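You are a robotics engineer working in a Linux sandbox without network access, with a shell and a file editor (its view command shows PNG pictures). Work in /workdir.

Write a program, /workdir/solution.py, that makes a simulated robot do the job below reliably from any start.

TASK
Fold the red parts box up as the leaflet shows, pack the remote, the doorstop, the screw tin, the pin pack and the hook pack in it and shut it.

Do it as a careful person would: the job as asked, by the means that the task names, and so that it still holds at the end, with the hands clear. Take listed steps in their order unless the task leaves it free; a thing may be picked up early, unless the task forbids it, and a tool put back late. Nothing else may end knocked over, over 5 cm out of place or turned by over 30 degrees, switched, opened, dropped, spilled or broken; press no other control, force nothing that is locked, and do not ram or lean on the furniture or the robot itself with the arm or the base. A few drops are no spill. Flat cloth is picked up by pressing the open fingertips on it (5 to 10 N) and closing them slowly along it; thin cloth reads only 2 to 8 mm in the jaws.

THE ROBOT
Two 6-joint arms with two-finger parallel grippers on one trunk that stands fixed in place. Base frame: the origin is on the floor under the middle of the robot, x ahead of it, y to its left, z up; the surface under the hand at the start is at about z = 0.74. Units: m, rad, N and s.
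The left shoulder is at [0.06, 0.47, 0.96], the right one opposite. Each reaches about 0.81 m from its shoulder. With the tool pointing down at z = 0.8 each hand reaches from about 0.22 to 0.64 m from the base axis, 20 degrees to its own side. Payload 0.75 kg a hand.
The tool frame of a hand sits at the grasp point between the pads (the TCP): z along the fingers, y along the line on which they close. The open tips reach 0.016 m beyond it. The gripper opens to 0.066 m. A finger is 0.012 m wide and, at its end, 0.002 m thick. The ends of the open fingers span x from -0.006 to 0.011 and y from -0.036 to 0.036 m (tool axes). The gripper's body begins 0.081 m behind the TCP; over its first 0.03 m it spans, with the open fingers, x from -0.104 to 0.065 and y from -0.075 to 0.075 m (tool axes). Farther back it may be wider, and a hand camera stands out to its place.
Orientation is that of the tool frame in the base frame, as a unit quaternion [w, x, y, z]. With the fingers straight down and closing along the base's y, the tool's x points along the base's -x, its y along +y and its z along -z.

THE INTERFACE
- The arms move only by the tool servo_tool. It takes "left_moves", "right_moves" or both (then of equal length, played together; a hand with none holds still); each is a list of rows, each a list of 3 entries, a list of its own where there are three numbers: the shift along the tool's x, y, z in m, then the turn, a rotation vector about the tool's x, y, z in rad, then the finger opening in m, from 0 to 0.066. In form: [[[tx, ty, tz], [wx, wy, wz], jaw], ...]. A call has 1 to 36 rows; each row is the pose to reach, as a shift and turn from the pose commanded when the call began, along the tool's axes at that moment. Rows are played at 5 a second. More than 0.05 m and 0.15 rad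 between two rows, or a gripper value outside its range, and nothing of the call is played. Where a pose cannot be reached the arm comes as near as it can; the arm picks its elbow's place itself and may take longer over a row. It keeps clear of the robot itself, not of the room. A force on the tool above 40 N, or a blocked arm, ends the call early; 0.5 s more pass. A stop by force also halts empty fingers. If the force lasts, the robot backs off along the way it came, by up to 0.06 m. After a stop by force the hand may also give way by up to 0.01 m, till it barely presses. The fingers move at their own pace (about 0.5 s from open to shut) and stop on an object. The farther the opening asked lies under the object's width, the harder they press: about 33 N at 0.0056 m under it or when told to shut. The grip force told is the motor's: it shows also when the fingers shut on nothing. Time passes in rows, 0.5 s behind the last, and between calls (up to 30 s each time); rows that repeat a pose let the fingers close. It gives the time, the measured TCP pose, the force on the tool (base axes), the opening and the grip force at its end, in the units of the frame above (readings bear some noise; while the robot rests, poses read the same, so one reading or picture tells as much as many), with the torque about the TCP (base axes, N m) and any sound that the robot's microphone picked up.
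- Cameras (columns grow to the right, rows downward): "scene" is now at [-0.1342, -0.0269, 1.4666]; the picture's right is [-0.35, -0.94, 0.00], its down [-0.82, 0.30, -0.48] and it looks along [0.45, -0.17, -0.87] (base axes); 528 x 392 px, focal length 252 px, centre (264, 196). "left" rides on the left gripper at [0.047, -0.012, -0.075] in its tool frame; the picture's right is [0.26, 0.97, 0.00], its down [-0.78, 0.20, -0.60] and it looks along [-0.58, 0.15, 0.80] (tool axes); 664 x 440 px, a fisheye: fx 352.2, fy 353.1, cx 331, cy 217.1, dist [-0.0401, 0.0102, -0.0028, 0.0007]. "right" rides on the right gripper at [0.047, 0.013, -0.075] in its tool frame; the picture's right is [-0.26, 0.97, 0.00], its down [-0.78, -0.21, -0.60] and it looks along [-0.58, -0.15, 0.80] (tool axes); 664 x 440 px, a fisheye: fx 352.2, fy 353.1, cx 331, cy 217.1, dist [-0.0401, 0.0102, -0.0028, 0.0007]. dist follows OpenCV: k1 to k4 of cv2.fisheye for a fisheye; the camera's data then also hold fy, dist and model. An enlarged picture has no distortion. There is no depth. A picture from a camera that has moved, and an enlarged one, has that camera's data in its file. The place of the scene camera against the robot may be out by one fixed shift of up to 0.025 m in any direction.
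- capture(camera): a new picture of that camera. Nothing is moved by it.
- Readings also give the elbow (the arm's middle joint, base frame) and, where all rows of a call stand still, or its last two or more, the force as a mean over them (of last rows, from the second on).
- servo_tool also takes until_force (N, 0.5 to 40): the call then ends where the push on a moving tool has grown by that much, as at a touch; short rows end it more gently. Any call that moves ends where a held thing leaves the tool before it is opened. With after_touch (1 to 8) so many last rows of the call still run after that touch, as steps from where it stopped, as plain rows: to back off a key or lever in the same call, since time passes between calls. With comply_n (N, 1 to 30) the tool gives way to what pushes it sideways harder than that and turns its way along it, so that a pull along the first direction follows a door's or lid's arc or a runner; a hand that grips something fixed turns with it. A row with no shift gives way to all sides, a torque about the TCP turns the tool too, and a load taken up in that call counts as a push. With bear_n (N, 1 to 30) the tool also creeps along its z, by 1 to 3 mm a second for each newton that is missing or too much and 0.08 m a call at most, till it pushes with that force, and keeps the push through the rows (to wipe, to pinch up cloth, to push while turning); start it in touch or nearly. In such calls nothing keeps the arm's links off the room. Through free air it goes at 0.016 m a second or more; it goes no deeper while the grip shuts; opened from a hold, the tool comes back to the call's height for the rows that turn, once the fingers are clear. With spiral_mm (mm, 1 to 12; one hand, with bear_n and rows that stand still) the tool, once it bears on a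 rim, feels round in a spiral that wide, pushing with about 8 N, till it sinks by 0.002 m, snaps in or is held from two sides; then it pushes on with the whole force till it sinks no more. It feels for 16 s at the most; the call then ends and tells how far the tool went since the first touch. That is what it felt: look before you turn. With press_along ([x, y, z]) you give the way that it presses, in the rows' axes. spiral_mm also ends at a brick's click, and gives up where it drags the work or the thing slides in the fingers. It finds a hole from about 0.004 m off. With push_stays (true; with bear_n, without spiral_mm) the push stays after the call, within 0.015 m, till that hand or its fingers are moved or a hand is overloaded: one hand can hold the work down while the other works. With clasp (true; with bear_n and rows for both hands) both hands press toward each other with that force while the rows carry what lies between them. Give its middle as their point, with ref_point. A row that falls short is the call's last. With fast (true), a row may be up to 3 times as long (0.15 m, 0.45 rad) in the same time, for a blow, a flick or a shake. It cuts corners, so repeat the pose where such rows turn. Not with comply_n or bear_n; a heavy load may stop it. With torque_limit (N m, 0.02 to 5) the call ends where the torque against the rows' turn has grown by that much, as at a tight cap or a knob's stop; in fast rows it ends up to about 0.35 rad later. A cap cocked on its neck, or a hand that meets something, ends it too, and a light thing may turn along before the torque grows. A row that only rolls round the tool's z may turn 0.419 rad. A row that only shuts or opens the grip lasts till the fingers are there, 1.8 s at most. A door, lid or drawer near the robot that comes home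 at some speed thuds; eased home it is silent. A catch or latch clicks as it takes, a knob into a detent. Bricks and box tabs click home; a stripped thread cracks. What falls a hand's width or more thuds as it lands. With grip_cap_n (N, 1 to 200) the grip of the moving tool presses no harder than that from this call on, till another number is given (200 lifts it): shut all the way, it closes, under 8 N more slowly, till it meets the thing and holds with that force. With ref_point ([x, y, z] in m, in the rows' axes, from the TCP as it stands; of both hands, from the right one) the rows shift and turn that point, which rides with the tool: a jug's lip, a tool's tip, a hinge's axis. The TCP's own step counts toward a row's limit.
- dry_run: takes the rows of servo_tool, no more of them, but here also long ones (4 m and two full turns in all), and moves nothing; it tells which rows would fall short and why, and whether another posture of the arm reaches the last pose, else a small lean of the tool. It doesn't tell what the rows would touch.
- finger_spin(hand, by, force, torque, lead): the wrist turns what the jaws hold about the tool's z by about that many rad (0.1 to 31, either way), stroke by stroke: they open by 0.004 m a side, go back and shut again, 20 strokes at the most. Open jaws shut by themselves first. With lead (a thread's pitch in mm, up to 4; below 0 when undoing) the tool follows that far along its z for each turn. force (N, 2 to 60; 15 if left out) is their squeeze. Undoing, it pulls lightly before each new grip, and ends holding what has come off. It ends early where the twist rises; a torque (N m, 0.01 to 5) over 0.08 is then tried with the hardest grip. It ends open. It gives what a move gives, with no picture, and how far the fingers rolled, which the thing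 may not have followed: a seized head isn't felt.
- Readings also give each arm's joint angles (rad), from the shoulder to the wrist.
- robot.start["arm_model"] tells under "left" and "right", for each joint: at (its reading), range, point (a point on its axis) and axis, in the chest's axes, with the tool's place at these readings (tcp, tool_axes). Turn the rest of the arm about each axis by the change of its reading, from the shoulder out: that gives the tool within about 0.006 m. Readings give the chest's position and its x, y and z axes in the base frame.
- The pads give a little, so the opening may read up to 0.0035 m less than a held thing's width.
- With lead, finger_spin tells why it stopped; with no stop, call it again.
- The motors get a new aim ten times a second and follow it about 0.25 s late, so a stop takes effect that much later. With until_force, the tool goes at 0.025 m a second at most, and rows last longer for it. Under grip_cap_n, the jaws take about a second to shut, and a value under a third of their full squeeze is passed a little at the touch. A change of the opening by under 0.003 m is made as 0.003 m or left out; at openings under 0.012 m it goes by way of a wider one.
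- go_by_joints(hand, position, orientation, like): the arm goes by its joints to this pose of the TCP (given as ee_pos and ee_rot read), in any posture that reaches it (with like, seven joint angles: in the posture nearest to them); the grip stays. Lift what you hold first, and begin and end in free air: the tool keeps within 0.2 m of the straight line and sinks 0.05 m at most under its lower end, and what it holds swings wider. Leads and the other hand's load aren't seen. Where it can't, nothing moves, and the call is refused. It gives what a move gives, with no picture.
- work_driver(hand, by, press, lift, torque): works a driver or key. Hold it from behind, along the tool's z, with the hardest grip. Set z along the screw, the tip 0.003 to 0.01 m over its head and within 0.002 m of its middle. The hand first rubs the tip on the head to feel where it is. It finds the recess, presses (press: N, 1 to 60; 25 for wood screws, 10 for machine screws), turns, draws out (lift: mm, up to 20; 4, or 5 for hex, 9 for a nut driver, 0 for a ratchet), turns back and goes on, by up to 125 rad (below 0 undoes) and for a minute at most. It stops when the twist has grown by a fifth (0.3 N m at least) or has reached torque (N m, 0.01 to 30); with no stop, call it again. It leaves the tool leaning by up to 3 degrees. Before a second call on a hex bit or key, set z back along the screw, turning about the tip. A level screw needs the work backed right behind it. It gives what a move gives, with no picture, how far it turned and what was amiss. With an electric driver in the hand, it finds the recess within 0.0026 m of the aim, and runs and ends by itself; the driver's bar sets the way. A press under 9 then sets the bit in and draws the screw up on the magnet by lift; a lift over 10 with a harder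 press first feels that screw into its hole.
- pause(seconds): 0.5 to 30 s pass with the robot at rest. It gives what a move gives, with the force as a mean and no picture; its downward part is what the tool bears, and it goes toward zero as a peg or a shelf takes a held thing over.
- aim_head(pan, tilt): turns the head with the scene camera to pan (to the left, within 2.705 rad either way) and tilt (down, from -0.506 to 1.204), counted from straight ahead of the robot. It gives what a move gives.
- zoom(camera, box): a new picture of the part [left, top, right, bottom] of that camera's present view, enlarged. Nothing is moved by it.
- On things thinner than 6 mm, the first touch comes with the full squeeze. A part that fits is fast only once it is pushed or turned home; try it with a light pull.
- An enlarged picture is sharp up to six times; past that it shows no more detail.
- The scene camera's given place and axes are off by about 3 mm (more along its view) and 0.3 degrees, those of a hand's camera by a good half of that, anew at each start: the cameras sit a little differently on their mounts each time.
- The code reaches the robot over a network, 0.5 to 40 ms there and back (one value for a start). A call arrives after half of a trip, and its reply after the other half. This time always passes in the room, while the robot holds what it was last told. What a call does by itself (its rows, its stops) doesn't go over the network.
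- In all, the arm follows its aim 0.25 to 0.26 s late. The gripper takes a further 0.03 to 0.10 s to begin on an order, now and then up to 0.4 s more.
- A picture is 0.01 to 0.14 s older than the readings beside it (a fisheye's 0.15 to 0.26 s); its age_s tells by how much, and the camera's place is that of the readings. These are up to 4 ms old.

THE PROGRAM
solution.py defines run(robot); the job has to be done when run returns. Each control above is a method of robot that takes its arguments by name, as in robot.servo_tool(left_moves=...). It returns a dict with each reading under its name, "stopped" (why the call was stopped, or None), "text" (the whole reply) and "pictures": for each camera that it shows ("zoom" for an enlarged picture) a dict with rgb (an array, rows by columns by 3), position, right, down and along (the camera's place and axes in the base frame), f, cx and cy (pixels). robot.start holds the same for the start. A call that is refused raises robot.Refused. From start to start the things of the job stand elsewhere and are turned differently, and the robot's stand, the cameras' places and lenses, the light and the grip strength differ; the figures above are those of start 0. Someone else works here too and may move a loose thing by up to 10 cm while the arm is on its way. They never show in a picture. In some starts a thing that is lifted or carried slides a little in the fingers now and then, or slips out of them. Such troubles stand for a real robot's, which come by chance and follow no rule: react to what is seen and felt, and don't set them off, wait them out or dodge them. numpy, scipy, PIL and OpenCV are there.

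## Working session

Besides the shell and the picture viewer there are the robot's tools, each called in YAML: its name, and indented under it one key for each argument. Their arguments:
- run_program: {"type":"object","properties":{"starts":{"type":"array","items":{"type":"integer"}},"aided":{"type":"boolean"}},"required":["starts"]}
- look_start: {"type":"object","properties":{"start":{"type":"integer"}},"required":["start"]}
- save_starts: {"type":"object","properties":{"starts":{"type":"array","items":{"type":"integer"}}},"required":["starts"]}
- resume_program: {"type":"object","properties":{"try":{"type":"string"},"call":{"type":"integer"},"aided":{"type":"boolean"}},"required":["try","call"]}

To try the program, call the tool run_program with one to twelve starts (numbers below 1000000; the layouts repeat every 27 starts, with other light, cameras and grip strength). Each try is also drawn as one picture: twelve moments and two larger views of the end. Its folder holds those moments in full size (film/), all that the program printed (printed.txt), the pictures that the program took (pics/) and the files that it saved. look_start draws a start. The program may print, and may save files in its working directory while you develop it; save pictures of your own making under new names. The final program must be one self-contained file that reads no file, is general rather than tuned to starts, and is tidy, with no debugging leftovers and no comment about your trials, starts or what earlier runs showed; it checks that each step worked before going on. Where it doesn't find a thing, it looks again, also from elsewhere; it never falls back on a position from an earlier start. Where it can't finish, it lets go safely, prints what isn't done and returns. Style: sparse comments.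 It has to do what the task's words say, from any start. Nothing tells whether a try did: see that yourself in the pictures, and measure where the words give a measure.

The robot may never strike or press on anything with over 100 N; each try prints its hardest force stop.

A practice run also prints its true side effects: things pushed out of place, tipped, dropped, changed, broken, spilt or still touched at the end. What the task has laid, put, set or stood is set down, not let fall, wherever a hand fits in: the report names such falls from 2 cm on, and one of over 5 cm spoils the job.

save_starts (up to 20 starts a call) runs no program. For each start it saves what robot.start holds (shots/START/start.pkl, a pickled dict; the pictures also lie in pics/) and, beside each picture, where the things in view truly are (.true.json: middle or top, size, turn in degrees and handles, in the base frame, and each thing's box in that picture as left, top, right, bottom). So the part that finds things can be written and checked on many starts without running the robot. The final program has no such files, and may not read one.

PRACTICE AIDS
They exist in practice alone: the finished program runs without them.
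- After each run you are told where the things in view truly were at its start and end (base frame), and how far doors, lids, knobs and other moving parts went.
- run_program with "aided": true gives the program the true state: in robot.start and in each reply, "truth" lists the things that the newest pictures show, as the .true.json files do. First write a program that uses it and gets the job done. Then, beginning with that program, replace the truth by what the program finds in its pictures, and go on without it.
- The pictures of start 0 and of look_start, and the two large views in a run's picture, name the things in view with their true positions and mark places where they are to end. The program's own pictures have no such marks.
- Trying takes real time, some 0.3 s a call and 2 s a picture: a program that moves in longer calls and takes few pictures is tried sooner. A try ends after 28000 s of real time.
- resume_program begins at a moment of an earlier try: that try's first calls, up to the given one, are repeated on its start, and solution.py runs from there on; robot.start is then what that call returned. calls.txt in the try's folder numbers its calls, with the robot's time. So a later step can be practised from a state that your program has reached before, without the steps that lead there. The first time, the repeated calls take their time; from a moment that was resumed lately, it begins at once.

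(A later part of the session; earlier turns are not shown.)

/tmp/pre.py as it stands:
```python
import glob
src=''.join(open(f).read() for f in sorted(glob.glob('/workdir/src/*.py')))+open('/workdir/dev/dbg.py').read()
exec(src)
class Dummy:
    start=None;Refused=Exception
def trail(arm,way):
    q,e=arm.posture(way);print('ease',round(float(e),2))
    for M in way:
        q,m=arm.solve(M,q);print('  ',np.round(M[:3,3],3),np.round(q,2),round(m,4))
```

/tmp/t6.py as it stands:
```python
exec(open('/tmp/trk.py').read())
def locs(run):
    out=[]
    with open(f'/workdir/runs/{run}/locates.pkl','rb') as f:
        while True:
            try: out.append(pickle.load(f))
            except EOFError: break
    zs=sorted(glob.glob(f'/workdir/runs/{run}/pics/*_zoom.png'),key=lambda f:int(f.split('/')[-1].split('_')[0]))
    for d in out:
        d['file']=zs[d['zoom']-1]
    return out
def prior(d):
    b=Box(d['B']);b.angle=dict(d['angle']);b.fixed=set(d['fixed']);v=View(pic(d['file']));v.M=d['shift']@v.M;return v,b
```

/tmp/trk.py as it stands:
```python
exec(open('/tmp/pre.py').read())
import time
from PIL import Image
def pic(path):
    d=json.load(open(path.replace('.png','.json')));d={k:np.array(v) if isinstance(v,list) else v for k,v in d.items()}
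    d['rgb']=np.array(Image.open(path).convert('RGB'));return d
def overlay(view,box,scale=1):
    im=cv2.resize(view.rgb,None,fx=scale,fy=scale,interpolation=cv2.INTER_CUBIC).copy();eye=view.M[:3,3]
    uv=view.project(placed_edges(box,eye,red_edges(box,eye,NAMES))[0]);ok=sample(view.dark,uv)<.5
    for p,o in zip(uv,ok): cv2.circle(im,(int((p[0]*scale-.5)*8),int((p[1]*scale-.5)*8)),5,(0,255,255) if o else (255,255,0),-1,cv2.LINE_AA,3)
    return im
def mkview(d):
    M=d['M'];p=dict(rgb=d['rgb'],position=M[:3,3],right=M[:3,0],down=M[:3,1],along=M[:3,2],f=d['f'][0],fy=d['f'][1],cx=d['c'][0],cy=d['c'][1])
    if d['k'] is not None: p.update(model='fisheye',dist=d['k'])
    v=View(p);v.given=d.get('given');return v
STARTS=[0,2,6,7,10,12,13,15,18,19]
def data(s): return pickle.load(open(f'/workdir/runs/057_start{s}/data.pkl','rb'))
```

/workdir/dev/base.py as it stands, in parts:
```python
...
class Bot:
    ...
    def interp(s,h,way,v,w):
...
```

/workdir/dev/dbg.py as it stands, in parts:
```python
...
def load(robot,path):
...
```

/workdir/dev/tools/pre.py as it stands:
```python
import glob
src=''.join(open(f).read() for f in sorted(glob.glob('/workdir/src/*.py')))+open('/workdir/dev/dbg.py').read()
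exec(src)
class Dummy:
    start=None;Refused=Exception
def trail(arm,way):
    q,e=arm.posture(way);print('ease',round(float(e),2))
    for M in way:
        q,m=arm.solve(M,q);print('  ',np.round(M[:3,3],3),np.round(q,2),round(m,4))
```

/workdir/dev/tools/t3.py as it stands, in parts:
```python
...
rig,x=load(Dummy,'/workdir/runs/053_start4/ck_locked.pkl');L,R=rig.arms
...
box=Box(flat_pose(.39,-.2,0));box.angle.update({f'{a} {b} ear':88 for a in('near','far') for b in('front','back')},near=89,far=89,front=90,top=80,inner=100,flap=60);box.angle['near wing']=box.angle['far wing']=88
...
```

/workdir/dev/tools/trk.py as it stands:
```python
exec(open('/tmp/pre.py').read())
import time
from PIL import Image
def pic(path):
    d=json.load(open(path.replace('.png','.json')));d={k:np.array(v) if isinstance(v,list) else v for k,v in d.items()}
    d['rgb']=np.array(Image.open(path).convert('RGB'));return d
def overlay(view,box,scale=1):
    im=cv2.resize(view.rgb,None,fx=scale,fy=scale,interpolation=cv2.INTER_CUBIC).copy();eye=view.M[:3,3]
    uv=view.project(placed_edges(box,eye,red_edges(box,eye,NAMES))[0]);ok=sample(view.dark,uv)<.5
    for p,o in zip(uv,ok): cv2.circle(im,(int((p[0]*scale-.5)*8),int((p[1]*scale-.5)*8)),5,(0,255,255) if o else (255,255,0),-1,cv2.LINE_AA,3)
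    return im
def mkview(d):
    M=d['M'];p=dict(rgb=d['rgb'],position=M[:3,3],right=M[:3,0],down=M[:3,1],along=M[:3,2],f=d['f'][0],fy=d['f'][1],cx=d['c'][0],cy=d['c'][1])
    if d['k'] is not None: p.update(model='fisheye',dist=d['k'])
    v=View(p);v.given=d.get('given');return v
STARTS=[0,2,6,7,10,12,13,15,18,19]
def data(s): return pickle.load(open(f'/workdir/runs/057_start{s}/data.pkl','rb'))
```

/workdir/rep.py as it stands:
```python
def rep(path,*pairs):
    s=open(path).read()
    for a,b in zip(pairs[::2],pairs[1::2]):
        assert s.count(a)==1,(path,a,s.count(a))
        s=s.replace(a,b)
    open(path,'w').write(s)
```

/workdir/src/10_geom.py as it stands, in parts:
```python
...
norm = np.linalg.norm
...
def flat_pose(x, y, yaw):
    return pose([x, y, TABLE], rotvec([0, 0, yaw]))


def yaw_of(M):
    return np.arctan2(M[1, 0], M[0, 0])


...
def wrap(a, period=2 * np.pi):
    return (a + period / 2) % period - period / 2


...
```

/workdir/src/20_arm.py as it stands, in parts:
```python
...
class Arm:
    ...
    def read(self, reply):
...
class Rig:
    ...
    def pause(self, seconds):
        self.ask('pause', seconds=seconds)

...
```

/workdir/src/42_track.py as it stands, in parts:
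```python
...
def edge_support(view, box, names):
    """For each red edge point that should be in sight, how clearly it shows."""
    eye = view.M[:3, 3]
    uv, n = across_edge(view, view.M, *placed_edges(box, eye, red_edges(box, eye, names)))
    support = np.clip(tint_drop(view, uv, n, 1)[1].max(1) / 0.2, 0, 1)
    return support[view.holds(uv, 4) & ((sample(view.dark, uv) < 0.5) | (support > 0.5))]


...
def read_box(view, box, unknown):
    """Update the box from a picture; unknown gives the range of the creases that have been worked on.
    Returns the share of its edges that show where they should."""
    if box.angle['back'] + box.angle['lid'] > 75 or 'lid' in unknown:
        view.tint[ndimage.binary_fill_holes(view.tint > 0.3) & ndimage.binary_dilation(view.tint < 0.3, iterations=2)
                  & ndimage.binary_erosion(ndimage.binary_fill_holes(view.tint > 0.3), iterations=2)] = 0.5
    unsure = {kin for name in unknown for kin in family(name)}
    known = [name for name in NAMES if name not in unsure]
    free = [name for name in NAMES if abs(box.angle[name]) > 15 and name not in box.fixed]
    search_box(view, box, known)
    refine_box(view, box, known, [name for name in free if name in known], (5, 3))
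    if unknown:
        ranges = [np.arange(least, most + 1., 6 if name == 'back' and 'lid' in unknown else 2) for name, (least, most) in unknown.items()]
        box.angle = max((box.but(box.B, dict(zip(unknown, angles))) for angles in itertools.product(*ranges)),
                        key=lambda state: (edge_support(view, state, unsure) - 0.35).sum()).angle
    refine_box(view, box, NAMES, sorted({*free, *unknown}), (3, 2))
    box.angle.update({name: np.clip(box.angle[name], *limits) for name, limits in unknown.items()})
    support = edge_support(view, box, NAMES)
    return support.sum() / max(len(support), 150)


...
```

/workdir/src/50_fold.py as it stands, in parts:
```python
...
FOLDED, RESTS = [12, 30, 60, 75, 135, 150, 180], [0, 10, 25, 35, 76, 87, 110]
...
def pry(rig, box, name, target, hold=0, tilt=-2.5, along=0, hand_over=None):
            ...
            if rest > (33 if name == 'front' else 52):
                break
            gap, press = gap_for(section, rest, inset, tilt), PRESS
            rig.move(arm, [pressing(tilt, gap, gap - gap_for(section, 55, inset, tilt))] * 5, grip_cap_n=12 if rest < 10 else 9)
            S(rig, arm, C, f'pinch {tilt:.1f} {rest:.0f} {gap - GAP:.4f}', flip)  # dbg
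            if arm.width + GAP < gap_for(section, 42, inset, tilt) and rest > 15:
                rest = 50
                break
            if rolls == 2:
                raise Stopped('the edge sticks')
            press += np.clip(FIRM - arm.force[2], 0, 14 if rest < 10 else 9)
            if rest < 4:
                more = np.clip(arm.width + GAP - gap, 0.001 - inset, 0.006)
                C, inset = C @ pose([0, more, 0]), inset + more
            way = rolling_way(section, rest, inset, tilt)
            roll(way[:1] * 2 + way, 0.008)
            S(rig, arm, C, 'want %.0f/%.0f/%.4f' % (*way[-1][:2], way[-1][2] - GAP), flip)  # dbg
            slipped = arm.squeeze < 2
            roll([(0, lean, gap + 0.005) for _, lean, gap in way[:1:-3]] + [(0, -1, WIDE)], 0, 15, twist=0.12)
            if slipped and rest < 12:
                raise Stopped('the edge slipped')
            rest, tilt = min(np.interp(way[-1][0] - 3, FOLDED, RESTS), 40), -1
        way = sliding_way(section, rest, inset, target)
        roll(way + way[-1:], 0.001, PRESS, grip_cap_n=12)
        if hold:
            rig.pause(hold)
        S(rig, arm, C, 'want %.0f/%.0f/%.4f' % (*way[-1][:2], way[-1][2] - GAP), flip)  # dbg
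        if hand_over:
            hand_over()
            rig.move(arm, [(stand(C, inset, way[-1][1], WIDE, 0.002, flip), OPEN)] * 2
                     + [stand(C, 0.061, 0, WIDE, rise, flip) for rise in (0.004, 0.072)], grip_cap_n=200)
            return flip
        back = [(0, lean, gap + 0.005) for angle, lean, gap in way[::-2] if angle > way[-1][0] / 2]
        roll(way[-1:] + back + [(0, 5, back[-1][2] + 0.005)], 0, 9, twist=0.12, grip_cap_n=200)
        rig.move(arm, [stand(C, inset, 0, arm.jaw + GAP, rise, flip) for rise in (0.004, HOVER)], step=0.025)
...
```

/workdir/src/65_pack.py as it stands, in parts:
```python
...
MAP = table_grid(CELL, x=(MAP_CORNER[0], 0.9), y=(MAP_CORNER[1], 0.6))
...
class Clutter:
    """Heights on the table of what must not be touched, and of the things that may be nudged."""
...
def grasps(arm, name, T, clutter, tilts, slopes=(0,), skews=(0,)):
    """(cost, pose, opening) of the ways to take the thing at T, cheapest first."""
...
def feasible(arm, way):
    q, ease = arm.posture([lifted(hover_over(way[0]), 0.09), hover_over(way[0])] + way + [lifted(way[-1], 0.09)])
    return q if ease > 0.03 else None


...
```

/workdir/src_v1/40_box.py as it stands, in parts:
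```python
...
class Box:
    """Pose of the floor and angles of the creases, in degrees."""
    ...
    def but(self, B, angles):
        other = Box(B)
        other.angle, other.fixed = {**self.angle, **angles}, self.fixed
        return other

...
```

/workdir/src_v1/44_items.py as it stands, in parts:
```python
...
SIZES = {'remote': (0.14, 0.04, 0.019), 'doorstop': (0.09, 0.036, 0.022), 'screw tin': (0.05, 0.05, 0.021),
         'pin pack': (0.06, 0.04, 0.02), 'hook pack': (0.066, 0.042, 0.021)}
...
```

```bash
cd /workdir && sed -n 54,80p runs/076_start10/trace.txt | cut -c1-170; sed -n 1,8p runs/076_start10/printed.txt | cut -c1-200
```

```text
75 t=92 go_by r n=0 p=[ 304. -622. 1079.] z=[ 0.01 -0.01 -1.  ] w=0.066 0.1 F=[7.0, -4.7, 2.7] | [0.351, -0.214, 0.742] -13/0 
77 t=95 go_by r n=0 p=[ 477. -243.  885.] z=[-0.12  0.04 -0.99] w=0.066 0.1 F=[-12.1, -6.6, 1.0] | [0.351, -0.214, 0.742] -13/0 far=28
79 t=97 servo r n=7 p=[ 471. -244.  787.] z=[-0.11  0.03 -0.99] w=0.066 0.2 F=[2.6, 1.3, 3.5] | [0.351, -0.214, 0.742] -13/0 far=28
80 t=99 servo r n=7 p=[ 452. -239.  782.] z=[-0.12  0.04 -0.99] w=0.0216 0.2 F=[12.8, 6.8, -4.6] | [0.315, -0.211, 0.742] -10/0 far=26
81 t=102 servo r n=11 p=[ 505. -255.  786.] z=[-0.11  0.   -0.99] w=0.0 0.6 F=[-12.4, -6.2, 1.7] | [0.311, -0.211, 0.742] -9/0 far=26
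82 t=104 servo r n=5 p=[ 523. -254.  787.] z=[-0.12 -0.   -0.99] w=0.0555 0.0 F=[-14.8, -6.7, 2.0] | [0.311, -0.211, 0.742] -9/0 far=26
83 t=105 servo r n=3 p=[ 523. -254.  787.] z=[-0.12 -0.   -0.99] w=0.0555 0.1 F=[-12.9, -6.0, 2.6] | [0.311, -0.211, 0.742] -9/0 far=26
84 t=106 servo r n=5 p=[ 529. -256.  871.] z=[-0.13 -0.   -0.99] w=0.0555 0.0 F=[-0.3, -0.2, -6.5] | [0.311, -0.211, 0.742] -9/0 far=26
85 t=109 go_by r n=0 p=[ 304. -621. 1079.] z=[ 0.01 -0.01 -1.  ] w=0.0555 0.0 F=[7.9, -5.1, 3.3] | [0.311, -0.211, 0.742] -9/0 
87 t=112 go_by r n=0 p=[ 437. -231.  885.] z=[-0.12  0.03 -0.99] w=0.0555 0.1 F=[-8.6, -4.2, 1.3] | [0.311, -0.211, 0.742] -9/0 far=26
89 t=114 servo r n=7 p=[ 432. -232.  784.] z=[-0.12  0.03 -0.99] w=0.0636 0.0 F=[2.7, 1.4, 3.9] | [0.311, -0.211, 0.742] -9/0 far=26
90 t=116 servo r n=7 p=[ 415. -229.  782.] z=[-0.13  0.02 -0.99] w=0.0138 0.0 F=[9.3, 4.8, -5.7] | [0.279, -0.21, 0.742] -6/0 far=24
91 t=120 servo r n=16 p=[ 507. -255.  786.] z=[-0.12  0.   -0.99] w=0.0 20.8 F=[-12.5, -5.3, 1.7] | [0.279, -0.21, 0.742] -6/0 far=24
92 t=121 servo r n=4 p=[ 522. -254.  787.] z=[-0.12 -0.   -0.99] w=0.0555 0.0 F=[-14.0, -6.2, 0.9] | [0.279, -0.21, 0.742] -6/0 far=24
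93 t=122 servo r n=3 p=[ 522. -254.  786.] z=[-0.12 -0.   -0.99] w=0.0555 0.1 F=[-13.6, -6.2, 1.9] | [0.279, -0.21, 0.742] -6/0 far=24
94 t=124 servo r n=5 p=[ 529. -256.  872.] z=[-0.13 -0.   -0.99] w=0.0555 0.1 F=[0.9, 0.5, -6.1] | [0.279, -0.21, 0.742] -6/0 far=24
95 t=126 go_by r n=0 p=[ 303. -622. 1079.] z=[ 0.01 -0.01 -1.  ] w=0.0555 0.1 F=[7.9, -3.7, 3.1] | [0.279, -0.21, 0.742] -6/0 
97 t=130 go_by r n=0 p=[ 408. -223.  885.] z=[-0.12  0.02 -0.99] w=0.0555 0.1 F=[-9.4, -6.0, -0.6] | [0.279, -0.21, 0.742] -6/0 far=24
99 t=132 servo r n=7 p=[ 400. -225.  785.] z=[-0.13  0.02 -0.99] w=0.066 0.0 F=[3.1, 1.2, 4.7] | [0.279, -0.21, 0.742] -6/0 far=24
100 t=134 servo r n=7 p=[ 383. -222.  784.] z=[-0.13  0.02 -0.99] w=0.021 0.1 F=[5.6, 3.4, -3.0] | [0.272, -0.211, 0.742] -6/0 far=22
101 t=138 servo r n=19 p=[ 507. -254.  786.] z=[-0.11  0.   -0.99] w=0.0 0.0 F=[-12.9, -6.3, 2.3] | [0.272, -0.211, 0.742] -6/0 far=22
102 t=140 servo r n=5 p=[ 522. -252.  787.] z=[-0.12 -0.   -0.99] w=0.0558 0.1 F=[-14.3, -6.2, 1.8] | [0.272, -0.211, 0.742] -6/0 far=22
103 t=141 servo r n=3 p=[ 522. -253.  787.] z=[-0.12 -0.   -0.99] w=0.0558 0.0 F=[-12.5, -6.1, 1.3] | [0.272, -0.211, 0.742] -6/0 far=22
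104 t=142 servo r n=5 p=[ 531. -254.  872.] z=[-0.13 -0.01 -0.99] w=0.0558 0.1 F=[0.8, 0.1, -6.4] | [0.272, -0.211, 0.742] -6/0 far=22
105 t=145 go_by r n=0 p=[ 303. -622. 1079.] z=[ 0.01 -0.01 -1.  ] w=0.0558 0.1 F=[8.1, -3.8, 4.1] | [0.272, -0.211, 0.742] -6/0 
107 t=148 go_by r n=0 p=[ 400. -224.  885.] z=[-0.12  0.02 -0.99] w=0.0558 0.2 F=[-8.7, -6.3, 0.3] | [0.272, -0.211, 0.742] -6/0 far=22
109 t=150 servo r n=7 p=[ 393. -224.  786.] z=[-0.12  0.02 -0.99] w=0.066 0.0 F=[2.6, 0.9, 3.7] | [0.272, -0.211, 0.742] -6/0 far=22
B [ 0.353  -0.2147] -13.077931744636938 9 [0.2 0.4 0.3 0.3 0.4 0.2] [  0.  -3.   3.   6.  15. -62.   0.   0.  -1.   1.  -0. -16.  -0.  -0.  -1.  -1.   3.   0.  -4. -12. -15. -14.]
B [ 0.3533 -0.2175] -13.36098387933923 17 [0.2 0.4 0.6 0.3 0.3 0.2] [ -8.  -9.   3.  38.   7. -36.  -0.  -0.   0.   5.  -1.   9.   1.   1.  -1.  -2.  -3.   1.  12.   8.  -9. -22.]
CHECKPOINT survey call 58
STEP the far is not up 0 t=60
flip -1 0
   locate 0.99 [ 0.353 -0.218] -13.3  | T [0.356, -0.216, 0.741] -13/0 
touch                  anchor [  2.8 -10.    2.3] rot [ 0.1 -0.7 -0.4] Fz 28.7 w 0.0654 0.0 | [0.356, -0.216, 0.741] -13/0 
pinch -2.5 0 0.0602    anchor [ 2.9 -8.7  2.4] rot [ 0.2 -0.6 -0.3] Fz 15.5 w 0.0621 10.0 | [0.358, -0.216, 0.741] -13/0 
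```

```bash
cd /workdir && python3 - <<'EOF'
from rep import rep
rep('src/42_track.py', '''        box.angle = max((box.but(box.B, dict(zip(unknown, angles))) for angles in itertools.product(*ranges)),
                        key=lambda state: (edge_support(view, state, unsure) - 0.35).sum()).angle
''','''        states = [box.but(box.B, dict(zip(unknown, angles))) for angles in itertools.product(*ranges)]
        scores = np.array([(edge_support(view, state, unsure) - 0.35).sum() for state in states])
        # A panel seen face on looks alike over a wide range; the expected angle then decides.
        for name in set(unknown) & {'far', 'far wing'}:
            scores = np.minimum(scores, 0.93 * scores.max()) - [0.001 * abs(state.angle[name] - box.angle[name]) for state in states]
        box.angle = states[scores.argmax()].angle
''')
rep('src/50_fold.py', "            if rolls == 2:", "            if rolls == 3:",
"""            rest, tilt = min(np.interp(way[-1][0] - 3, FOLDED, RESTS), 40), -1
""","""            rest, tilt = min(np.interp(way[-1][0] - 3, FOLDED, RESTS), 40), -1
            box.angle[name] = rest
""",
"""        if hold:
            rig.pause(hold)
""","""        box.angle[name] = max(rest, np.interp(target, FOLDED, RESTS))
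        if hold:
            rig.pause(hold)
""")
EOF
cat > /tmp/t10.py <<'EOF'
exec(open('/tmp/t6.py').read())
for run in ('076_start0','076_start10','076_start9','076_start13','070_start6','070_start7','070_start2'):
    L=locs(run);o=[]
    for k,d in enumerate(L):
        for n in set(d['unknown'])&{'far','far wing'}:
            T=dict(L[k+1]['TA']) if k+1<len(L) else {};T.update(d['TA'])
            if n not in T or not 10<T[n]<70: continue
            r=[]
            for ex in (0,25,63):
                v,b=prior(d);b.angle[n]=ex;read_box(v,b,d['unknown']);r.append(round(b.angle[n]))
            o.append(f'{n} T{T[n]:.0f} {r}')
    print(run,' | '.join(o),flush=True)
EOF
python3 /tmp/t10.py > /tmp/o1 & python3 /tmp/t3.py $(seq 0 19) > /tmp/o2; wait; cat /tmp/o1 /tmp/o2
```

```text
076_start0 far T28 [29, 29, 52] | far T60 [24, 24, 59] | far T64 [33, 33, 55] | far wing T60 [44, 44, 53] | far wing T66 [57, 57, 59]
076_start10 far T28 [28, 28, 53]
076_start9 far T28 [27, 28, 32] | far T60 [58, 58, 59] | far wing T35 [29, 30, 34] | far wing T62 [56, 56, 59]
076_start13 far T26 [25, 26, 27] | far T63 [62, 62, 62] | far wing T35 [30, 31, 36] | far wing T62 [57, 57, 60]
070_start6 far T22 [20, 20, 21] | far T59 [59, 59, 60] | far wing T55 [41, 41, 53] | far wing T64 [62, 62, 63]
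070_start7 far T26 [25, 25, 26] | far T62 [60, 60, 61] | far wing T60 [54, 54, 58]
070_start2 far T29 [26, 27, 30] | far T60 [59, 59, 61] | far wing T61 [56, 56, 59]
   relay cost 0.4 jaw 0.06
   relay cost 1.4 jaw 0.066
   relay cost 1.3 jaw 0.066
   relay cost 5.1 jaw 0.066
0 8s remo:r t0 s0 h75 | door:l t0 s0 h15 | door:r t0 s0 h75 | scre:l t26 s0 h35 | scre:r t0 s0 h75 | hook:l t8 s8 h15 | hook:r t0 s0 h75 | pin :r t33 s-8 h25 | pin :r t0 s0 h75
   relay cost 0.4 jaw 0.064
   relay cost 0.4 jaw 0.06
   relay cost 0.6 jaw 0.066
   relay cost 1.6 jaw 0.064
   relay cost 0.4 jaw 0.066
1 22s remo:l t0 s0 h15 | remo:r t0 s0 h75 | door:l t0 s0 h15 | door:r t0 s0 h75 | scre:l t0 s0 h35 | scre:r t0 s0 h75 | pin :l t32 s0 h35 | pin :r t0 s0 h75 | hook:l t0 s0 h15 | hook:r t0 s0 h75
   relay cost 0.4 jaw 0.064
   relay cost 0.6 jaw 0.066
   relay cost 1.2 jaw 0.064
   relay cost 2.1 jaw 0.066
2 14s remo:l t0 s0 h35 | remo:r t0 s0 h75 | door:r t10 s0 h75 | scre:l t0 s0 h15 | scre:r t0 s0 h75 | pin :l t26 s0 h15 | pin :r t0 s0 h75 | hook:l t13 s8 h15 | hook:r t0 s0 h75
   relay cost 3.5 jaw 0.05769401899225545
   relay cost 0.6 jaw 0.066
   relay cost 0.4 jaw 0.064
   relay cost 4.8 jaw 0.06045262183966176
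3 16s remo:r t0 s0 h75 | door:l t18 s-15 h35 | door:r t0 s0 h75 | scre:l t0 s0 h15 | scre:r t0 s0 h75 | pin :l t0 s0 h15 | pin :r t0 s0 h75 | hook:r t23 s15 h15 | hook:r t0 s0 h75
   relay cost 0.4 jaw 0.064
   relay cost 0.4 jaw 0.06
   relay cost 0.6 jaw 0.066
   relay cost 1.2 jaw 0.064
   relay cost 2.7 jaw 0.066
4 18s remo:l t0 s0 h15 | remo:r t0 s0 h75 | door:l t0 s0 h15 | door:r t0 s0 h75 | scre:l t0 s0 h15 | scre:r t0 s0 h75 | pin :l t26 s0 h15 | pin :r t0 s0 h75 | hook:l t38 s0 h15 | hook:r t0 s0 h75
   relay cost 0.4 jaw 0.06
   relay cost 0.6 jaw 0.066
   relay cost 0.5 jaw 0.064
   relay cost 5.6 jaw 0.06045262183966176
5 17s remo:r t0 s0 h75 | door:l t0 s0 h15 | door:r t0 s0 h75 | scre:l t0 s0 h15 | scre:r t0 s0 h75 | pin :l t10 s0 h15 | pin :r t0 s0 h75 | hook:r t35 s-15 h35 | hook:r t0 s0 h75
   relay cost 0.4 jaw 0.06
   relay cost 1.4 jaw 0.066
   relay cost 0.5 jaw 0.064
   relay cost 0.4 jaw 0.066
6 9s remo:r t10 s0 h75 | door:l t0 s0 h15 | door:r t0 s0 h75 | scre:l t26 s0 h15 | scre:r t0 s0 h75 | pin :l t10 s0 h35 | pin :r t0 s0 h75 | hook:l t0 s0 h15 | hook:r t0 s0 h75
   relay cost 1.6 jaw 0.066
   relay cost 0.4 jaw 0.06
   relay cost 0.7 jaw 0.066
   relay cost 0.4 jaw 0.064
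   relay cost 0.4 jaw 0.066
7 13s remo:l t20 s8 h35 | remo:r t0 s0 h75 | door:l t0 s0 h15 | door:r t0 s0 h75 | scre:l t10 s0 h35 | scre:r t0 s0 h75 | pin :l t0 s0 h15 | pin :r t0 s0 h75 | hook:l t0 s0 h15 | hook:r t0 s0 h75
   relay cost 0.4 jaw 0.064
   relay cost 0.4 jaw 0.06
   relay cost 0.7 jaw 0.066
   relay cost 0.5 jaw 0.064
   relay cost 0.4 jaw 0.066
8 17s remo:l t0 s0 h35 | remo:r t0 s0 h75 | door:l t0 s0 h35 | door:r t0 s0 h75 | scre:l t10 s0 h35 | scre:r t0 s0 h75 | pin :l t10 s0 h15 | pin :r t0 s0 h75 | hook:l t0 s0 h15 | hook:r t0 s0 h75
   relay cost 0.4 jaw 0.064
   relay cost 0.4 jaw 0.06
   relay cost 0.6 jaw 0.066
   relay cost 1.6 jaw 0.064
   relay cost 0.5 jaw 0.066
9 19s remo:l t0 s0 h15 | remo:r t0 s0 h75 | door:l t0 s0 h15 | door:r t0 s0 h75 | scre:l t0 s0 h15 | scre:r t0 s0 h75 | pin :l t32 s0 h15 | pin :r t0 s0 h75 | hook:l t10 s0 h15 | hook:r t0 s0 h75
   relay cost 0.4 jaw 0.064
   relay cost 0.5 jaw 0.06
   relay cost 0.5 jaw 0.064
   relay cost 0.5 jaw 0.066
10 8s remo:l t0 s0 h35 | remo:r t0 s0 h75 | door:l t10 s0 h35 | door:r t0 s0 h75 | scre:r t18 s0 h75 | pin :l t10 s0 h15 | pin :r t0 s0 h75 | hook:l t10 s0 h15 | hook:r t0 s0 h75
   relay cost 0.4 jaw 0.064
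   relay cost 0.4 jaw 0.06
   relay cost 0.6 jaw 0.066
   relay cost 0.4 jaw 0.064
11 22s remo:l t0 s0 h15 | remo:r t0 s0 h75 | door:l t0 s0 h15 | door:r t0 s0 h75 | scre:l t0 s0 h15 | scre:r t0 s0 h75 | pin :l t0 s0 h15 | pin :r t0 s0 h75 | hook:r t18 s0 h75
   relay cost 0.4 jaw 0.06
   relay cost 0.8 jaw 0.064
12 4s remo:r t0 s0 h75 | door:l t0 s0 h15 | door:r t0 s0 h75 | scre:r t18 s0 h75 | pin :l t18 s0 h15 | pin :r t0 s0 h75 | FAIL ['hook pack']
   relay cost 0.4 jaw 0.06
   relay cost 0.6 jaw 0.066
   relay cost 3.4 jaw 0.061176380902050416
   relay cost 0.4 jaw 0.066
13 17s remo:r t18 s0 h75 | door:l t0 s0 h15 | door:r t0 s0 h75 | scre:l t0 s0 h15 | scre:r t0 s0 h75 | pin :l t15 s15 h35 | pin :r t0 s0 h75 | hook:l t0 s0 h15 | hook:r t0 s0 h75
   relay cost 0.4 jaw 0.064
   relay cost 0.4 jaw 0.06
   relay cost 0.6 jaw 0.066
   relay cost 0.5 jaw 0.064
   relay cost 5.7 jaw 0.066
14 20s remo:l t0 s0 h15 | remo:r t0 s0 h75 | door:l t0 s0 h15 | door:r t0 s0 h75 | scre:l t0 s0 h15 | scre:r t0 s0 h75 | pin :l t10 s0 h15 | pin :r t0 s0 h75 | hook:l t39 s8 h15 | hook:r t0 s0 h75
   relay cost 3.7 jaw 0.057945186544440086
   relay cost 1.4 jaw 0.066
   relay cost 0.4 jaw 0.064
   relay cost 0.8 jaw 0.066
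15 6s remo:r t10 s0 h75 | door:l t39 s8 h35 | door:r t0 s0 h75 | scre:l t26 s0 h35 | scre:r t0 s0 h75 | pin :l t0 s0 h15 | pin :r t0 s0 h75 | hook:l t18 s0 h15 | hook:r t0 s0 h75
   relay cost 0.4 jaw 0.06
   relay cost 2.0 jaw 0.066
   relay cost 2.0 jaw 0.066
16 6s remo:r t0 s0 h75 | door:l t0 s0 h35 | door:r t0 s0 h75 | scre:r t10 s0 h75 | pin :l t27 s-8 h15 | pin :r t0 s0 h75 | hook:r t38 s0 h15 | hook:r t0 s0 h75
   relay cost 0.4 jaw 0.06
   relay cost 0.6 jaw 0.066
   relay cost 1.2 jaw 0.064
   relay cost 1.6 jaw 0.066
17 15s remo:r t0 s0 h75 | door:l t0 s0 h15 | door:r t0 s0 h75 | scre:l t0 s0 h15 | scre:r t0 s0 h75 | pin :l t26 s0 h15 | pin :r t0 s0 h75 | hook:r t32 s0 h25 | hook:r t0 s0 h75
   relay cost 0.4 jaw 0.064
   relay cost 0.4 jaw 0.06
   relay cost 0.6 jaw 0.066
   relay cost 0.5 jaw 0.064
   relay cost 0.5 jaw 0.066
18 19s remo:l t0 s0 h15 | remo:r t0 s0 h75 | door:l t0 s0 h15 | door:r t0 s0 h75 | scre:l t0 s0 h15 | scre:r t0 s0 h75 | pin :l t10 s0 h35 | pin :r t0 s0 h75 | hook:l t10 s0 h15 | hook:r t0 s0 h75
   relay cost 0.7 jaw 0.052
   relay cost 1.0 jaw 0.066
   relay cost 0.4 jaw 0.064
   relay cost 0.8 jaw 0.066
19 29s door:l t10 s0 h35 | door:r t0 s0 h75 | scre:l t18 s0 h35 | scre:r t0 s0 h75 | pin :r t0 s0 h75 | remo:l t0 s0 h15 | remo:r t0 s0 h75 | hook:l t18 s0 h15 | hook:r t0 s0 h75
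```

```bash
cd /workdir && cat > /tmp/t11.py <<'EOF'
exec(open('/tmp/trk.py').read())
rig,x=load(Dummy,'/workdir/runs/053_start4/ck_locked.pkl');L,R=rig.arms
ALL=pickle.load(open('/workdir/dev/all_truth.pkl','rb'))
box=Box(flat_pose(.39,-.18,0));box.angle.update({f'{a} {b} ear':88 for a in('near','far') for b in('front','back')},near=89,far=89,front=90,top=80,inner=100,flap=60);box.angle['near wing']=box.angle['far wing']=88
for s in range(20):
    print(s,' '.join(f"{n[:4]}({t['centre'][0]:.2f},{t['centre'][1]:.2f}|{min(norm(np.array(t['centre'][:2])-a.points[0][:2]) for a in rig.arms):.2f})" for n,t in ALL[s].items() if n in SIZES))
T=ALL[12]['hook pack'];print(T)
M=flat_pose(*T['centre'][:2],np.radians(T['yaw']+90));cl=Clutter(np.zeros(MAP.shape[:2],np.float32),box,{},'')
for arm in (R,L):
    g=grasps(arm,'hook pack',M,cl,(0,10,18,26,32,38,44,50),(0,8,15,22,30,-8,-15,-22,-30),(0,12,24,32,-12,-24,-32))
    k=0
    for c,G,j in g:
        if feasible(arm,[G]) is not None:
            print(arm.name,round(c,1),round(j,3),'tilt',np.degrees(np.arccos(-G[2,2])).round(),'slope',np.degrees(np.arcsin(G[2,1])).round(),'twist',np.degrees(wrap(np.arctan2(G[1,1],G[0,1])-yaw_of(M)-np.pi/2,np.pi)).round());k+=1
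            if k>5: break
EOF
python3 /tmp/t11.py
```

```text
0 remo(0.32,0.06|0.49) door(0.39,0.15|0.46) scre(0.62,0.10|0.68) pin (0.61,-0.07|0.68) hook(0.52,0.07|0.60)
1 remo(0.35,0.11|0.46) door(0.37,0.25|0.38) scre(0.55,0.23|0.54) pin (0.65,0.15|0.67) hook(0.52,0.11|0.58)
2 remo(0.37,0.15|0.44) door(0.33,0.05|0.49) scre(0.45,0.08|0.56) pin (0.56,0.04|0.66) hook(0.54,0.14|0.58)
3 remo(0.34,0.00|0.55) door(0.60,0.11|0.65) scre(0.41,0.08|0.52) pin (0.31,0.14|0.42) hook(0.57,-0.06|0.66)
4 remo(0.37,0.08|0.50) door(0.33,0.17|0.41) scre(0.48,0.16|0.52) pin (0.58,0.05|0.67) hook(0.70,0.18|0.70)
5 remo(0.37,-0.02|0.55) door(0.29,0.10|0.44) scre(0.40,0.12|0.49) pin (0.52,0.05|0.62) hook(0.60,-0.05|0.69)
6 remo(0.38,0.03|0.54) door(0.31,0.13|0.42) scre(0.52,-0.00|0.66) pin (0.58,0.13|0.62) hook(0.46,0.14|0.52)
7 remo(0.59,0.13|0.63) door(0.31,0.14|0.42) scre(0.62,0.26|0.60) pin (0.40,0.26|0.40) hook(0.49,0.10|0.57)
8 remo(0.49,0.17|0.53) door(0.32,0.22|0.36) scre(0.64,0.22|0.63) pin (0.59,0.13|0.63) hook(0.36,0.13|0.45)
9 remo(0.34,0.13|0.44) door(0.42,0.23|0.43) scre(0.49,0.11|0.56) pin (0.61,0.07|0.68) hook(0.58,0.19|0.59)
10 remo(0.29,0.17|0.38) door(0.58,0.17|0.60) scre(0.38,0.09|0.50) pin (0.45,0.21|0.47) hook(0.49,0.03|0.62)
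11 remo(0.39,0.10|0.50) door(0.41,0.20|0.45) scre(0.30,0.19|0.37) pin (0.52,0.15|0.56) hook(0.50,-0.01|0.64)
12 remo(0.30,0.02|0.51) door(0.42,0.18|0.46) scre(0.43,0.06|0.56) pin (0.63,0.17|0.64) hook(0.59,-0.04|0.69)
13 remo(0.35,0.09|0.48) door(0.45,0.23|0.46) scre(0.32,0.22|0.36) pin (0.65,0.21|0.65) hook(0.54,0.14|0.58)
14 remo(0.37,0.13|0.46) door(0.38,0.22|0.41) scre(0.52,0.20|0.54) pin (0.55,0.11|0.61) hook(0.65,0.13|0.68)
15 remo(0.37,0.08|0.50) door(0.47,0.17|0.50) scre(0.57,0.03|0.68) pin (0.51,0.10|0.58) hook(0.49,-0.01|0.63)
16 remo(0.35,-0.01|0.54) door(0.47,0.13|0.53) scre(0.35,0.08|0.48) pin (0.64,0.15|0.66) hook(0.55,0.02|0.66)
17 remo(0.32,0.01|0.53) door(0.35,0.13|0.45) scre(0.45,0.07|0.56) pin (0.60,0.10|0.66) hook(0.55,-0.03|0.66)
18 remo(0.32,0.14|0.42) door(0.32,0.28|0.32) scre(0.44,0.25|0.44) pin (0.63,0.23|0.62) hook(0.57,0.14|0.60)
19 remo(0.45,0.07|0.56) door(0.38,0.22|0.41) scre(0.59,0.10|0.65) pin (0.33,-0.02|0.52) hook(0.53,0.20|0.54)
{'name': 'hook pack', 'centre': [0.594, -0.039, 0.75], 'size': [0.042, 0.066, 0.021], 'yaw': 46.0, 'tilt': 0, 'foot_top_z': [0.74, 0.761], 'box': [242, 156, 259, 172]}
right 12.6 0.066 tilt 35.0 slope 15.0 twist 32.0
right 13.7 0.066 tilt 28.0 slope 22.0 twist 24.0
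right 14.3 0.066 tilt 40.0 slope 15.0 twist 32.0
right 14.5 0.066 tilt 38.0 slope 22.0 twist 24.0
right 14.8 0.066 tilt 46.0 slope 15.0 twist 32.0
right 15.0 0.066 tilt 43.0 slope 22.0 twist 24.0
left 23.9 0.066 tilt 56.0 slope 30.0 twist -12.0
left 35.0 0.066 tilt 51.0 slope 30.0 twist -32.0
```

View /workdir/shots/12/pics/000_scene.png

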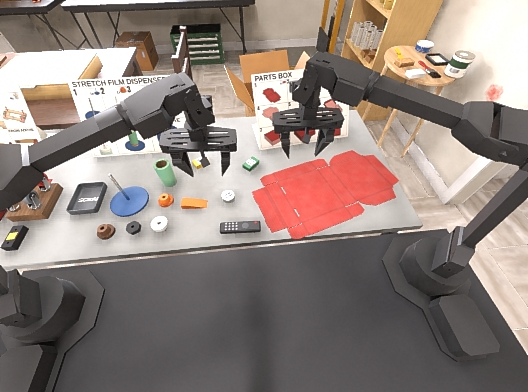

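```bash
cd /workdir && awk '/CHECKPOINT fold_lid_edges/,/CHECKPOINT pack_box/' runs/076_start9/printed.txt | grep -v "found\|locate\|relay" | cut -c1-190; grep -l "left the tool" runs/07*/printed.txt; for r in 070_start2 070_start7 076_start0 076_start13; do awk '/CHECKPOINT fold_lid_edges/,/CHECKPOINT pack_box/' runs/$r/printed.txt | grep "STOP\|NOTE" | cut -c1-190; done
```

```text
CHECKPOINT fold_lid_edges call 556
STEP the box is not in place 0 t=1016
PLAN remote left
   hand sees remote 0.85 [1.  0.5 0. ] 0.8 z [ 0.  0. -1.]
down     t=1052 l tip [342.6 128.2 743.7] off [ 0.5 -1.4 -0.3] rot [-0.5  0.2  0.5] F [-5.2  6.7  2.5] w 0.0655 0.0
grip     t=1056 l tip [343.8 126.3 744.8] off [ 1.7 -3.3  0.8] rot [-0.8 -0.   0.5] F [-4.7  4.7  2.7] w 0.0398 9.4
set      t=1061 l tip [326.8  14.3 744.6] off [-0.2  1.6  1.6] rot [ 0.2 -0.3 -0.2] F [-2.3  3.6  7.2] w 0.0398 9.7
   TRUE remote [0.323, 0.009, 0.75] -134.0 1
PLAN remote right
   hand sees remote 0.41 [ 16.  -18.5   0. ] 0.0 z [ 0.  0. -1.]
PLAN remote left
   hand sees remote 0.85 [ 0.5 -0.5  0. ] 1.2 z [ 0.  0. -1.]
down     t=1095 l tip [388.6  35.2 744.3] off [-0.  -0.6  0.3] rot [ 0.  -0.1  0.1] F [-8.3 11.8  2.3] w 0.0657 0.0
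grip     t=1099 l tip [389.9  32.8 745.5] off [ 1.3 -3.   1.5] rot [-0.2  0.1 -0.1] F [-5.   6.5  1.5] w 0.0398 9.4
set      t=1104 l tip [328.4  13.2 745.7] off [1.  0.1 2.7] rot [-0.  -0.3  0.1] F [1.3 0.  6. ] w 0.0398 9.7
   TRUE remote [0.323, 0.01, 0.75] -141.0 0
PLAN remote right
   hand sees remote 0.79 [-0.5 -1.5  0. ] -0.5 z [ 0.  0. -1.]
down     t=1121 r tip [323.5  14.7 743.9] off [-1.  -0.4 -0.1] rot [-0.   0.   0.3] F [-1.2  0.4  3.4] w 0.0655 0.0
grip     t=1125 r tip [323.3  14.1 741.9] off [-1.2 -1.  -2.1] rot [-0.2  0.1  0.4] F [ -6.1 -11.    3.6] w 0.0398 9.7
set      t=1135 r tip [ 445.2 -178.3  746.6] off [-0.1  1.1  0.6] rot [ 0.  -0.1  0.5] F [2.5 1.6 2.1] w 0.0398 10.1
   TRUE remote [0.44, -0.185, 0.754] 180.0 0
PLAN doorstop left
   hand sees doorstop 0.83 [-0.5  0.5  0. ] -0.2 z [ 0.  0. -1.]
down     t=1155 l tip [419.5 252.2 742.6] off [ 0.6  1.6 -1.4] rot [ 0.3 -0.2 -0.1] F [ 3.5 -2.3 -3. ] w 0.0601 0.1
grip     t=1159 l tip [420.2 252.1 742.7] off [ 1.2  1.4 -1.3] rot [ 0.2 -0.4 -0.1] F [ 3.2 -1.8  0.4] w 0.0351 6.6
set      t=1168 l tip [330.7  30.4 742.3] off [-1.6  4.6 -0.7] rot [ 0.9  0.2 -0.1] F [-1.9  3.3 10.8] w 0.0352 6.4
   TRUE doorstop [0.323, 0.009, 0.751] 81.0 0
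PLAN doorstop right
   hand sees doorstop 0.83 [-1.  0.  0.] 0.0 z [ 0.  0. -1.]
down     t=1183 r tip [328.7  29.3 745.2] off [-0.1  1.   1.2] rot [ 0.1  0.  -0.1] F [2.2 3.6 4.1] w 0.06 0.1
grip     t=1187 r tip [326.3  28.5 741.1] off [-2.5  0.2 -2.9] rot [-0.1  0.1  0.1] F [ 6.5 12.6  2.4] w 0.0349 8.4
set      t=1196 r tip [ 392.4 -140.8  745.7] off [-0.4 -0.4 -0.3] rot [ 0.  -0.   0.1] F [1.5 1.4 4.5] w 0.0349 8.4
   TRUE doorstop [0.388, -0.16, 0.756] 89.0 0
PLAN screw tin left
   hand sees screw tin 1.0 [2. 0. 0.] -12.5 z [ 0.  0. -1.]
down     t=1224 l tip [498.3 113.5 742. ] off [-0.1 -0.1 -2. ] rot [ 0.2 -0.2 -0.1] F [ 4.  -3.1 -1.3] w 0.066 0.1
grip     t=1228 l tip [498.1 113.2 742.3] off [-0.3 -0.4 -1.7] rot [ 0.1 -0.1 -0.5] F [ 4.2 -3.3  0.5] w 0.0489 8.2
set      t=1236 l tip [333.4   8.5 744.5] off [-0.2  0.3  1.5] rot [-0.   0.1 -0.1] F [-0.4 -1.2  4.1] w 0.0489 8.3
   TRUE screw tin [0.325, 0.008, 0.753] 119.0 0
PLAN screw tin right
   hand sees screw tin 0.95 [-0.5  0.   0. ] -9.5 z [ 0.  0. -1.]
down     t=1255 r tip [334.   13.7 746.2] off [0.6 2.7 2.2] rot [ 0.5 -0.1  0.4] F [ -8.2 -14.5   3.7] w 0.066 0.0
grip     t=1259 r tip [335.3  15.7 746.1] off [1.8 4.7 2.1] rot [ 0.9 -0.3  0.4] F [-5.7 -8.3  1.9] w 0.049 8.9
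set      t=1270 r tip [ 392.1 -237.2  748.6] off [ 0.1 -1.8  2.6] rot [-0.  -0.2 -0.2] F [1.3 1.6 9. ] w 0.049 8.3
   TRUE screw tin [0.385, -0.236, 0.753] 39.0 0
STOP 766 servo_tool stopped in row 1 (right hand): the force on the tool passed its limit at 40 N (the readings are from after the stop); the commanded pose is now the measured one
PLAN pin pack left
   hand sees pin pack 0.88 [ 0.5 -0.5  0. ] 0.8 z [ 0.49 -0.2  -0.85]
down     t=1289 l tip [623.8  77.1 748.5] off [1.1 1.2 0.7] rot [ 0.4 -0.2  0.2] F [-11.6   9.3   5.9] w 0.065 0.1
grip     t=1293 l tip [625.6  76.1 749.3] off [3.  0.2 1.6] rot [ 0.1 -0.7  0.1] F [-1.7  1.2  3.1] w 0.0393 9.1
set      t=1301 l tip [334.2   1.6 749.9] off [ 0.4 -4.4  3.1] rot [-0.4 -0.5 -0.2] F [-4.3  6.5  5. ] w 0.0393 8.7
   TRUE pin pack [0.323, 0.005, 0.75] -137.0 0
PLAN pin pack right
   hand sees pin pack 0.99 [-0.5 -2.   0. ] 0.5 z [ 0.  0. -1.]
down     t=1321 r tip [324.    6.7 741.5] off [-0.8 -3.2 -2.5] rot [-0.8  0.4 -0.4] F [ -4.4 -10.4   2.8] w 0.066 0.0
grip     t=1325 r tip [323.3   6.6 741.3] off [-1.4 -3.3 -2.7] rot [-1.   0.6 -0.5] F [0.6 1.1 4.8] w 0.0393 8.1
set      t=1335 r tip [ 338.  -138.7  748.8] off [0.1 1.2 2.8] rot [ 0.2  0.  -0.1] F [ 0.7 -0.7  3.6] w 0.0393 7.8
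   TRUE pin pack [0.333, -0.143, 0.757] 179.0 1
PLAN hook pack left
   hand sees hook pack 1.0 [0. 0. 0.] 0.5 z [ 0.15  0.09 -0.98]
down     t=1356 l tip [590.5 193.6 746.5] off [ 2.1 -0.3  1.3] rot [-0.1 -0.4 -0.1] F [-0.2  0.   2.4] w 0.066 0.1
grip     t=1360 l tip [591.4 193.2 746.3] off [ 2.9 -0.7  1.2] rot [-0.2 -0.5 -0. ] F [13.8 -7.8  3.9] w 0.0417 8.1
set      t=1369 l tip [337.9   9.1 746.8] off [ 3.3 -0.9  2.7] rot [-0.2 -0.4  0. ] F [-1.6  3.8  5.9] w 0.0417 8.9
   TRUE hook pack [0.327, 0.006, 0.751] -91.0 0
PLAN hook pack right
   hand sees hook pack 1.0 [-1.  -0.5  0. ] 0.5 z [ 0.  0. -1.]
down     t=1388 r tip [334.1   8.6 743.8] off [-0.9 -0.4 -0.2] rot [ 0. -0.  0.] F [1.  0.6 2.9] w 0.066 0.0
grip     t=1392 r tip [333.4   8.7 740.9] off [-1.6 -0.2 -3.1] rot [-0.   0.  -0.1] F [-3.9 -6.7  3.9] w 0.0417 5.7
set      t=1403 r tip [ 339.4 -221.3  747.9] off [2.6 0.9 1.9] rot [ 0.4 -0.5  0.2] F [2.3 1.  3.4] w 0.0417 5.5
   TRUE hook pack [0.332, -0.222, 0.757] 180.0 1
CHECKPOINT pack_box call 908
runs/070_start0/printed.txt
runs/070_start2/printed.txt
runs/070_start6/printed.txt
runs/070_start7/printed.txt
runs/075_start0/printed.txt
runs/076_start0/printed.txt
STOP 664 servo_tool stopped in row 5 (left hand): the held thing left the tool; the commanded pose is now the measured one
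```

```bash
cd /workdir && grep -E "^(76[1-9]|770) " runs/076_start9/trace.txt | cut -c1-200; awk '/CHECKPOINT fold_lid_edges/,/CHECKPOINT pack_box/' runs/076_start0/printed.txt | grep -B6 -A14 "STOP 664" | cut -c1-180; grep -h "STOP" runs/07*/printed.txt | grep -v "left the tool" | cut -c1-140
```

```text
761 t=1261 servo r n=10 p=[336.   0. 832.] z=[-0.02 -0.05 -1.  ] w=0.049 8.8 F=[1.0, 1.1, -7.7] | [0.386, -0.181, 0.741] -1/0 far=89 fbe=88 ffe=90 front=90 inner=99 near=89 nbe=89 nfe=90 top=80
762 t=1266 servo r n=23 p=[ 389. -242.  792.] z=[-0.04 -0.03 -1.  ] w=0.049 9.0 F=[2.0, 2.1, 3.5] | [0.386, -0.181, 0.741] -1/0 far=89 fbe=88 ffe=90 front=90 inner=99 near=89 nbe=89 top=80
763 t=1267 servo r n=1 p=[ 388. -243.  790.] z=[-0.04 -0.03 -1.  ] w=0.049 8.3 F=[4.5, 3.8, -1.7] | [0.386, -0.181, 0.741] -1/0 far=89 fbe=88 ffe=90 front=90 inner=99 near=89 nbe=89 top=80
764 t=1268 servo r n=1 p=[ 386. -246.  791.] z=[-0.04 -0.04 -1.  ] w=0.049 8.3 F=[8.5, 7.0, -7.9] | [0.386, -0.181, 0.741] -1/0 far=89 fbe=88 front=90 inner=99 near=89 nbe=89 nfe=90 top=80
765 t=1270 servo r n=7 p=[ 387. -246.  765.] z=[-0.04 -0.03 -1.  ] w=0.049 8.3 F=[1.3, 1.6, 9.0] | [0.386, -0.181, 0.741] -1/0 far=89 fbe=88 front=90 inner=99 near=89 nbe=89 nfe=90 top=80
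766 t=1270 servo r n=5 p=[ 386. -246.  764.] z=[-0.04 -0.03 -1.  ] w=0.058 0.0 F=[-0.8, -1.2, -1.4] | [0.386, -0.181, 0.741] -1/0 far=89 fbe=88 front=90 inner=99 near=89 nbe=89 nfe=90 top=80
767 t=1272 servo r n=4 p=[ 386. -247.  763.] z=[-0.04 -0.03 -1.  ] w=0.066 0.1 F=[-2.2, -0.9, 2.8] | [0.386, -0.181, 0.741] -1/0 far=89 fbe=88 front=90 inner=99 near=89 nbe=89 nfe=90 top=80
768 t=1273 servo r n=3 p=[ 386. -246.  794.] z=[-0.04 -0.03 -1.  ] w=0.066 0.0 F=[0.6, 0.9, -6.5] | [0.386, -0.181, 0.741] -1/0 far=89 fbe=88 front=90 inner=99 near=89 nbe=89 nfe=90 top=80
769 t=1274 servo r n=3 p=[ 386. -247.  852.] z=[-0.04 -0.03 -1.  ] w=0.066 0.2 F=[-0.5, -0.3, -7.3] | [0.386, -0.181, 0.741] -1/0 far=89 fbe=88 front=90 inner=99 near=89 nbe=89 nfe=90 top=80
770 t=1277 go_by r n=0 p=[ 292. -618. 1080.] z=[-0.05  0.02 -1.  ] w=0.066 0.1 F=[0.3, -0.4, -5.5] | [0.386, -0.181, 0.741] -1/0 fw=93 flap=65 nw=91
STOP 407 servo_tool stopped in row 2 (left hand): the force on the tool passed its limit at 44 N (the readings are from after the stop); the
STOP 417 servo_tool stopped in row 3 (left hand): the force on the tool passed its limit at 41 N (the readings are from after the stop); the
STOP 427 servo_tool stopped in row 3 (left hand): the force on the tool passed its limit at 40 N (the readings are from after the stop); the
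STOP 379 servo_tool stopped in row 3 (left hand): the force on the tool passed its limit at 40 N (the readings are from after the stop); the
STOP 69 servo_tool stopped in row 17 (right hand): the force on the tool passed its limit at 41 N (the readings are from after the stop); th
STOP 446 servo_tool stopped in row 16 (right hand): the force on the tool passed its limit at 40 N (the readings are from after the stop); t
STOP 544 servo_tool stopped in row 14 (right hand): the force on the tool passed its limit at 40 N (the readings are from after the stop); t
STOP 86 servo_tool stopped in row 2 (right hand): the force on the tool passed its limit at 44 N (the readings are from after the stop); the
STOP 409 servo_tool stopped in row 2 (left hand): the force on the tool passed its limit at 40 N (the readings are from after the stop); the
STOP 409 servo_tool stopped in row 4 (left hand): the force on the tool passed its limit at 40 N (the readings are from after the stop); the
STOP 498 servo_tool stopped in row 4 (right hand): the force on the tool passed its limit at 40 N (the readings are from after the stop); th
STOP 766 servo_tool stopped in row 1 (right hand): the force on the tool passed its limit at 40 N (the readings are from after the stop); th
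```

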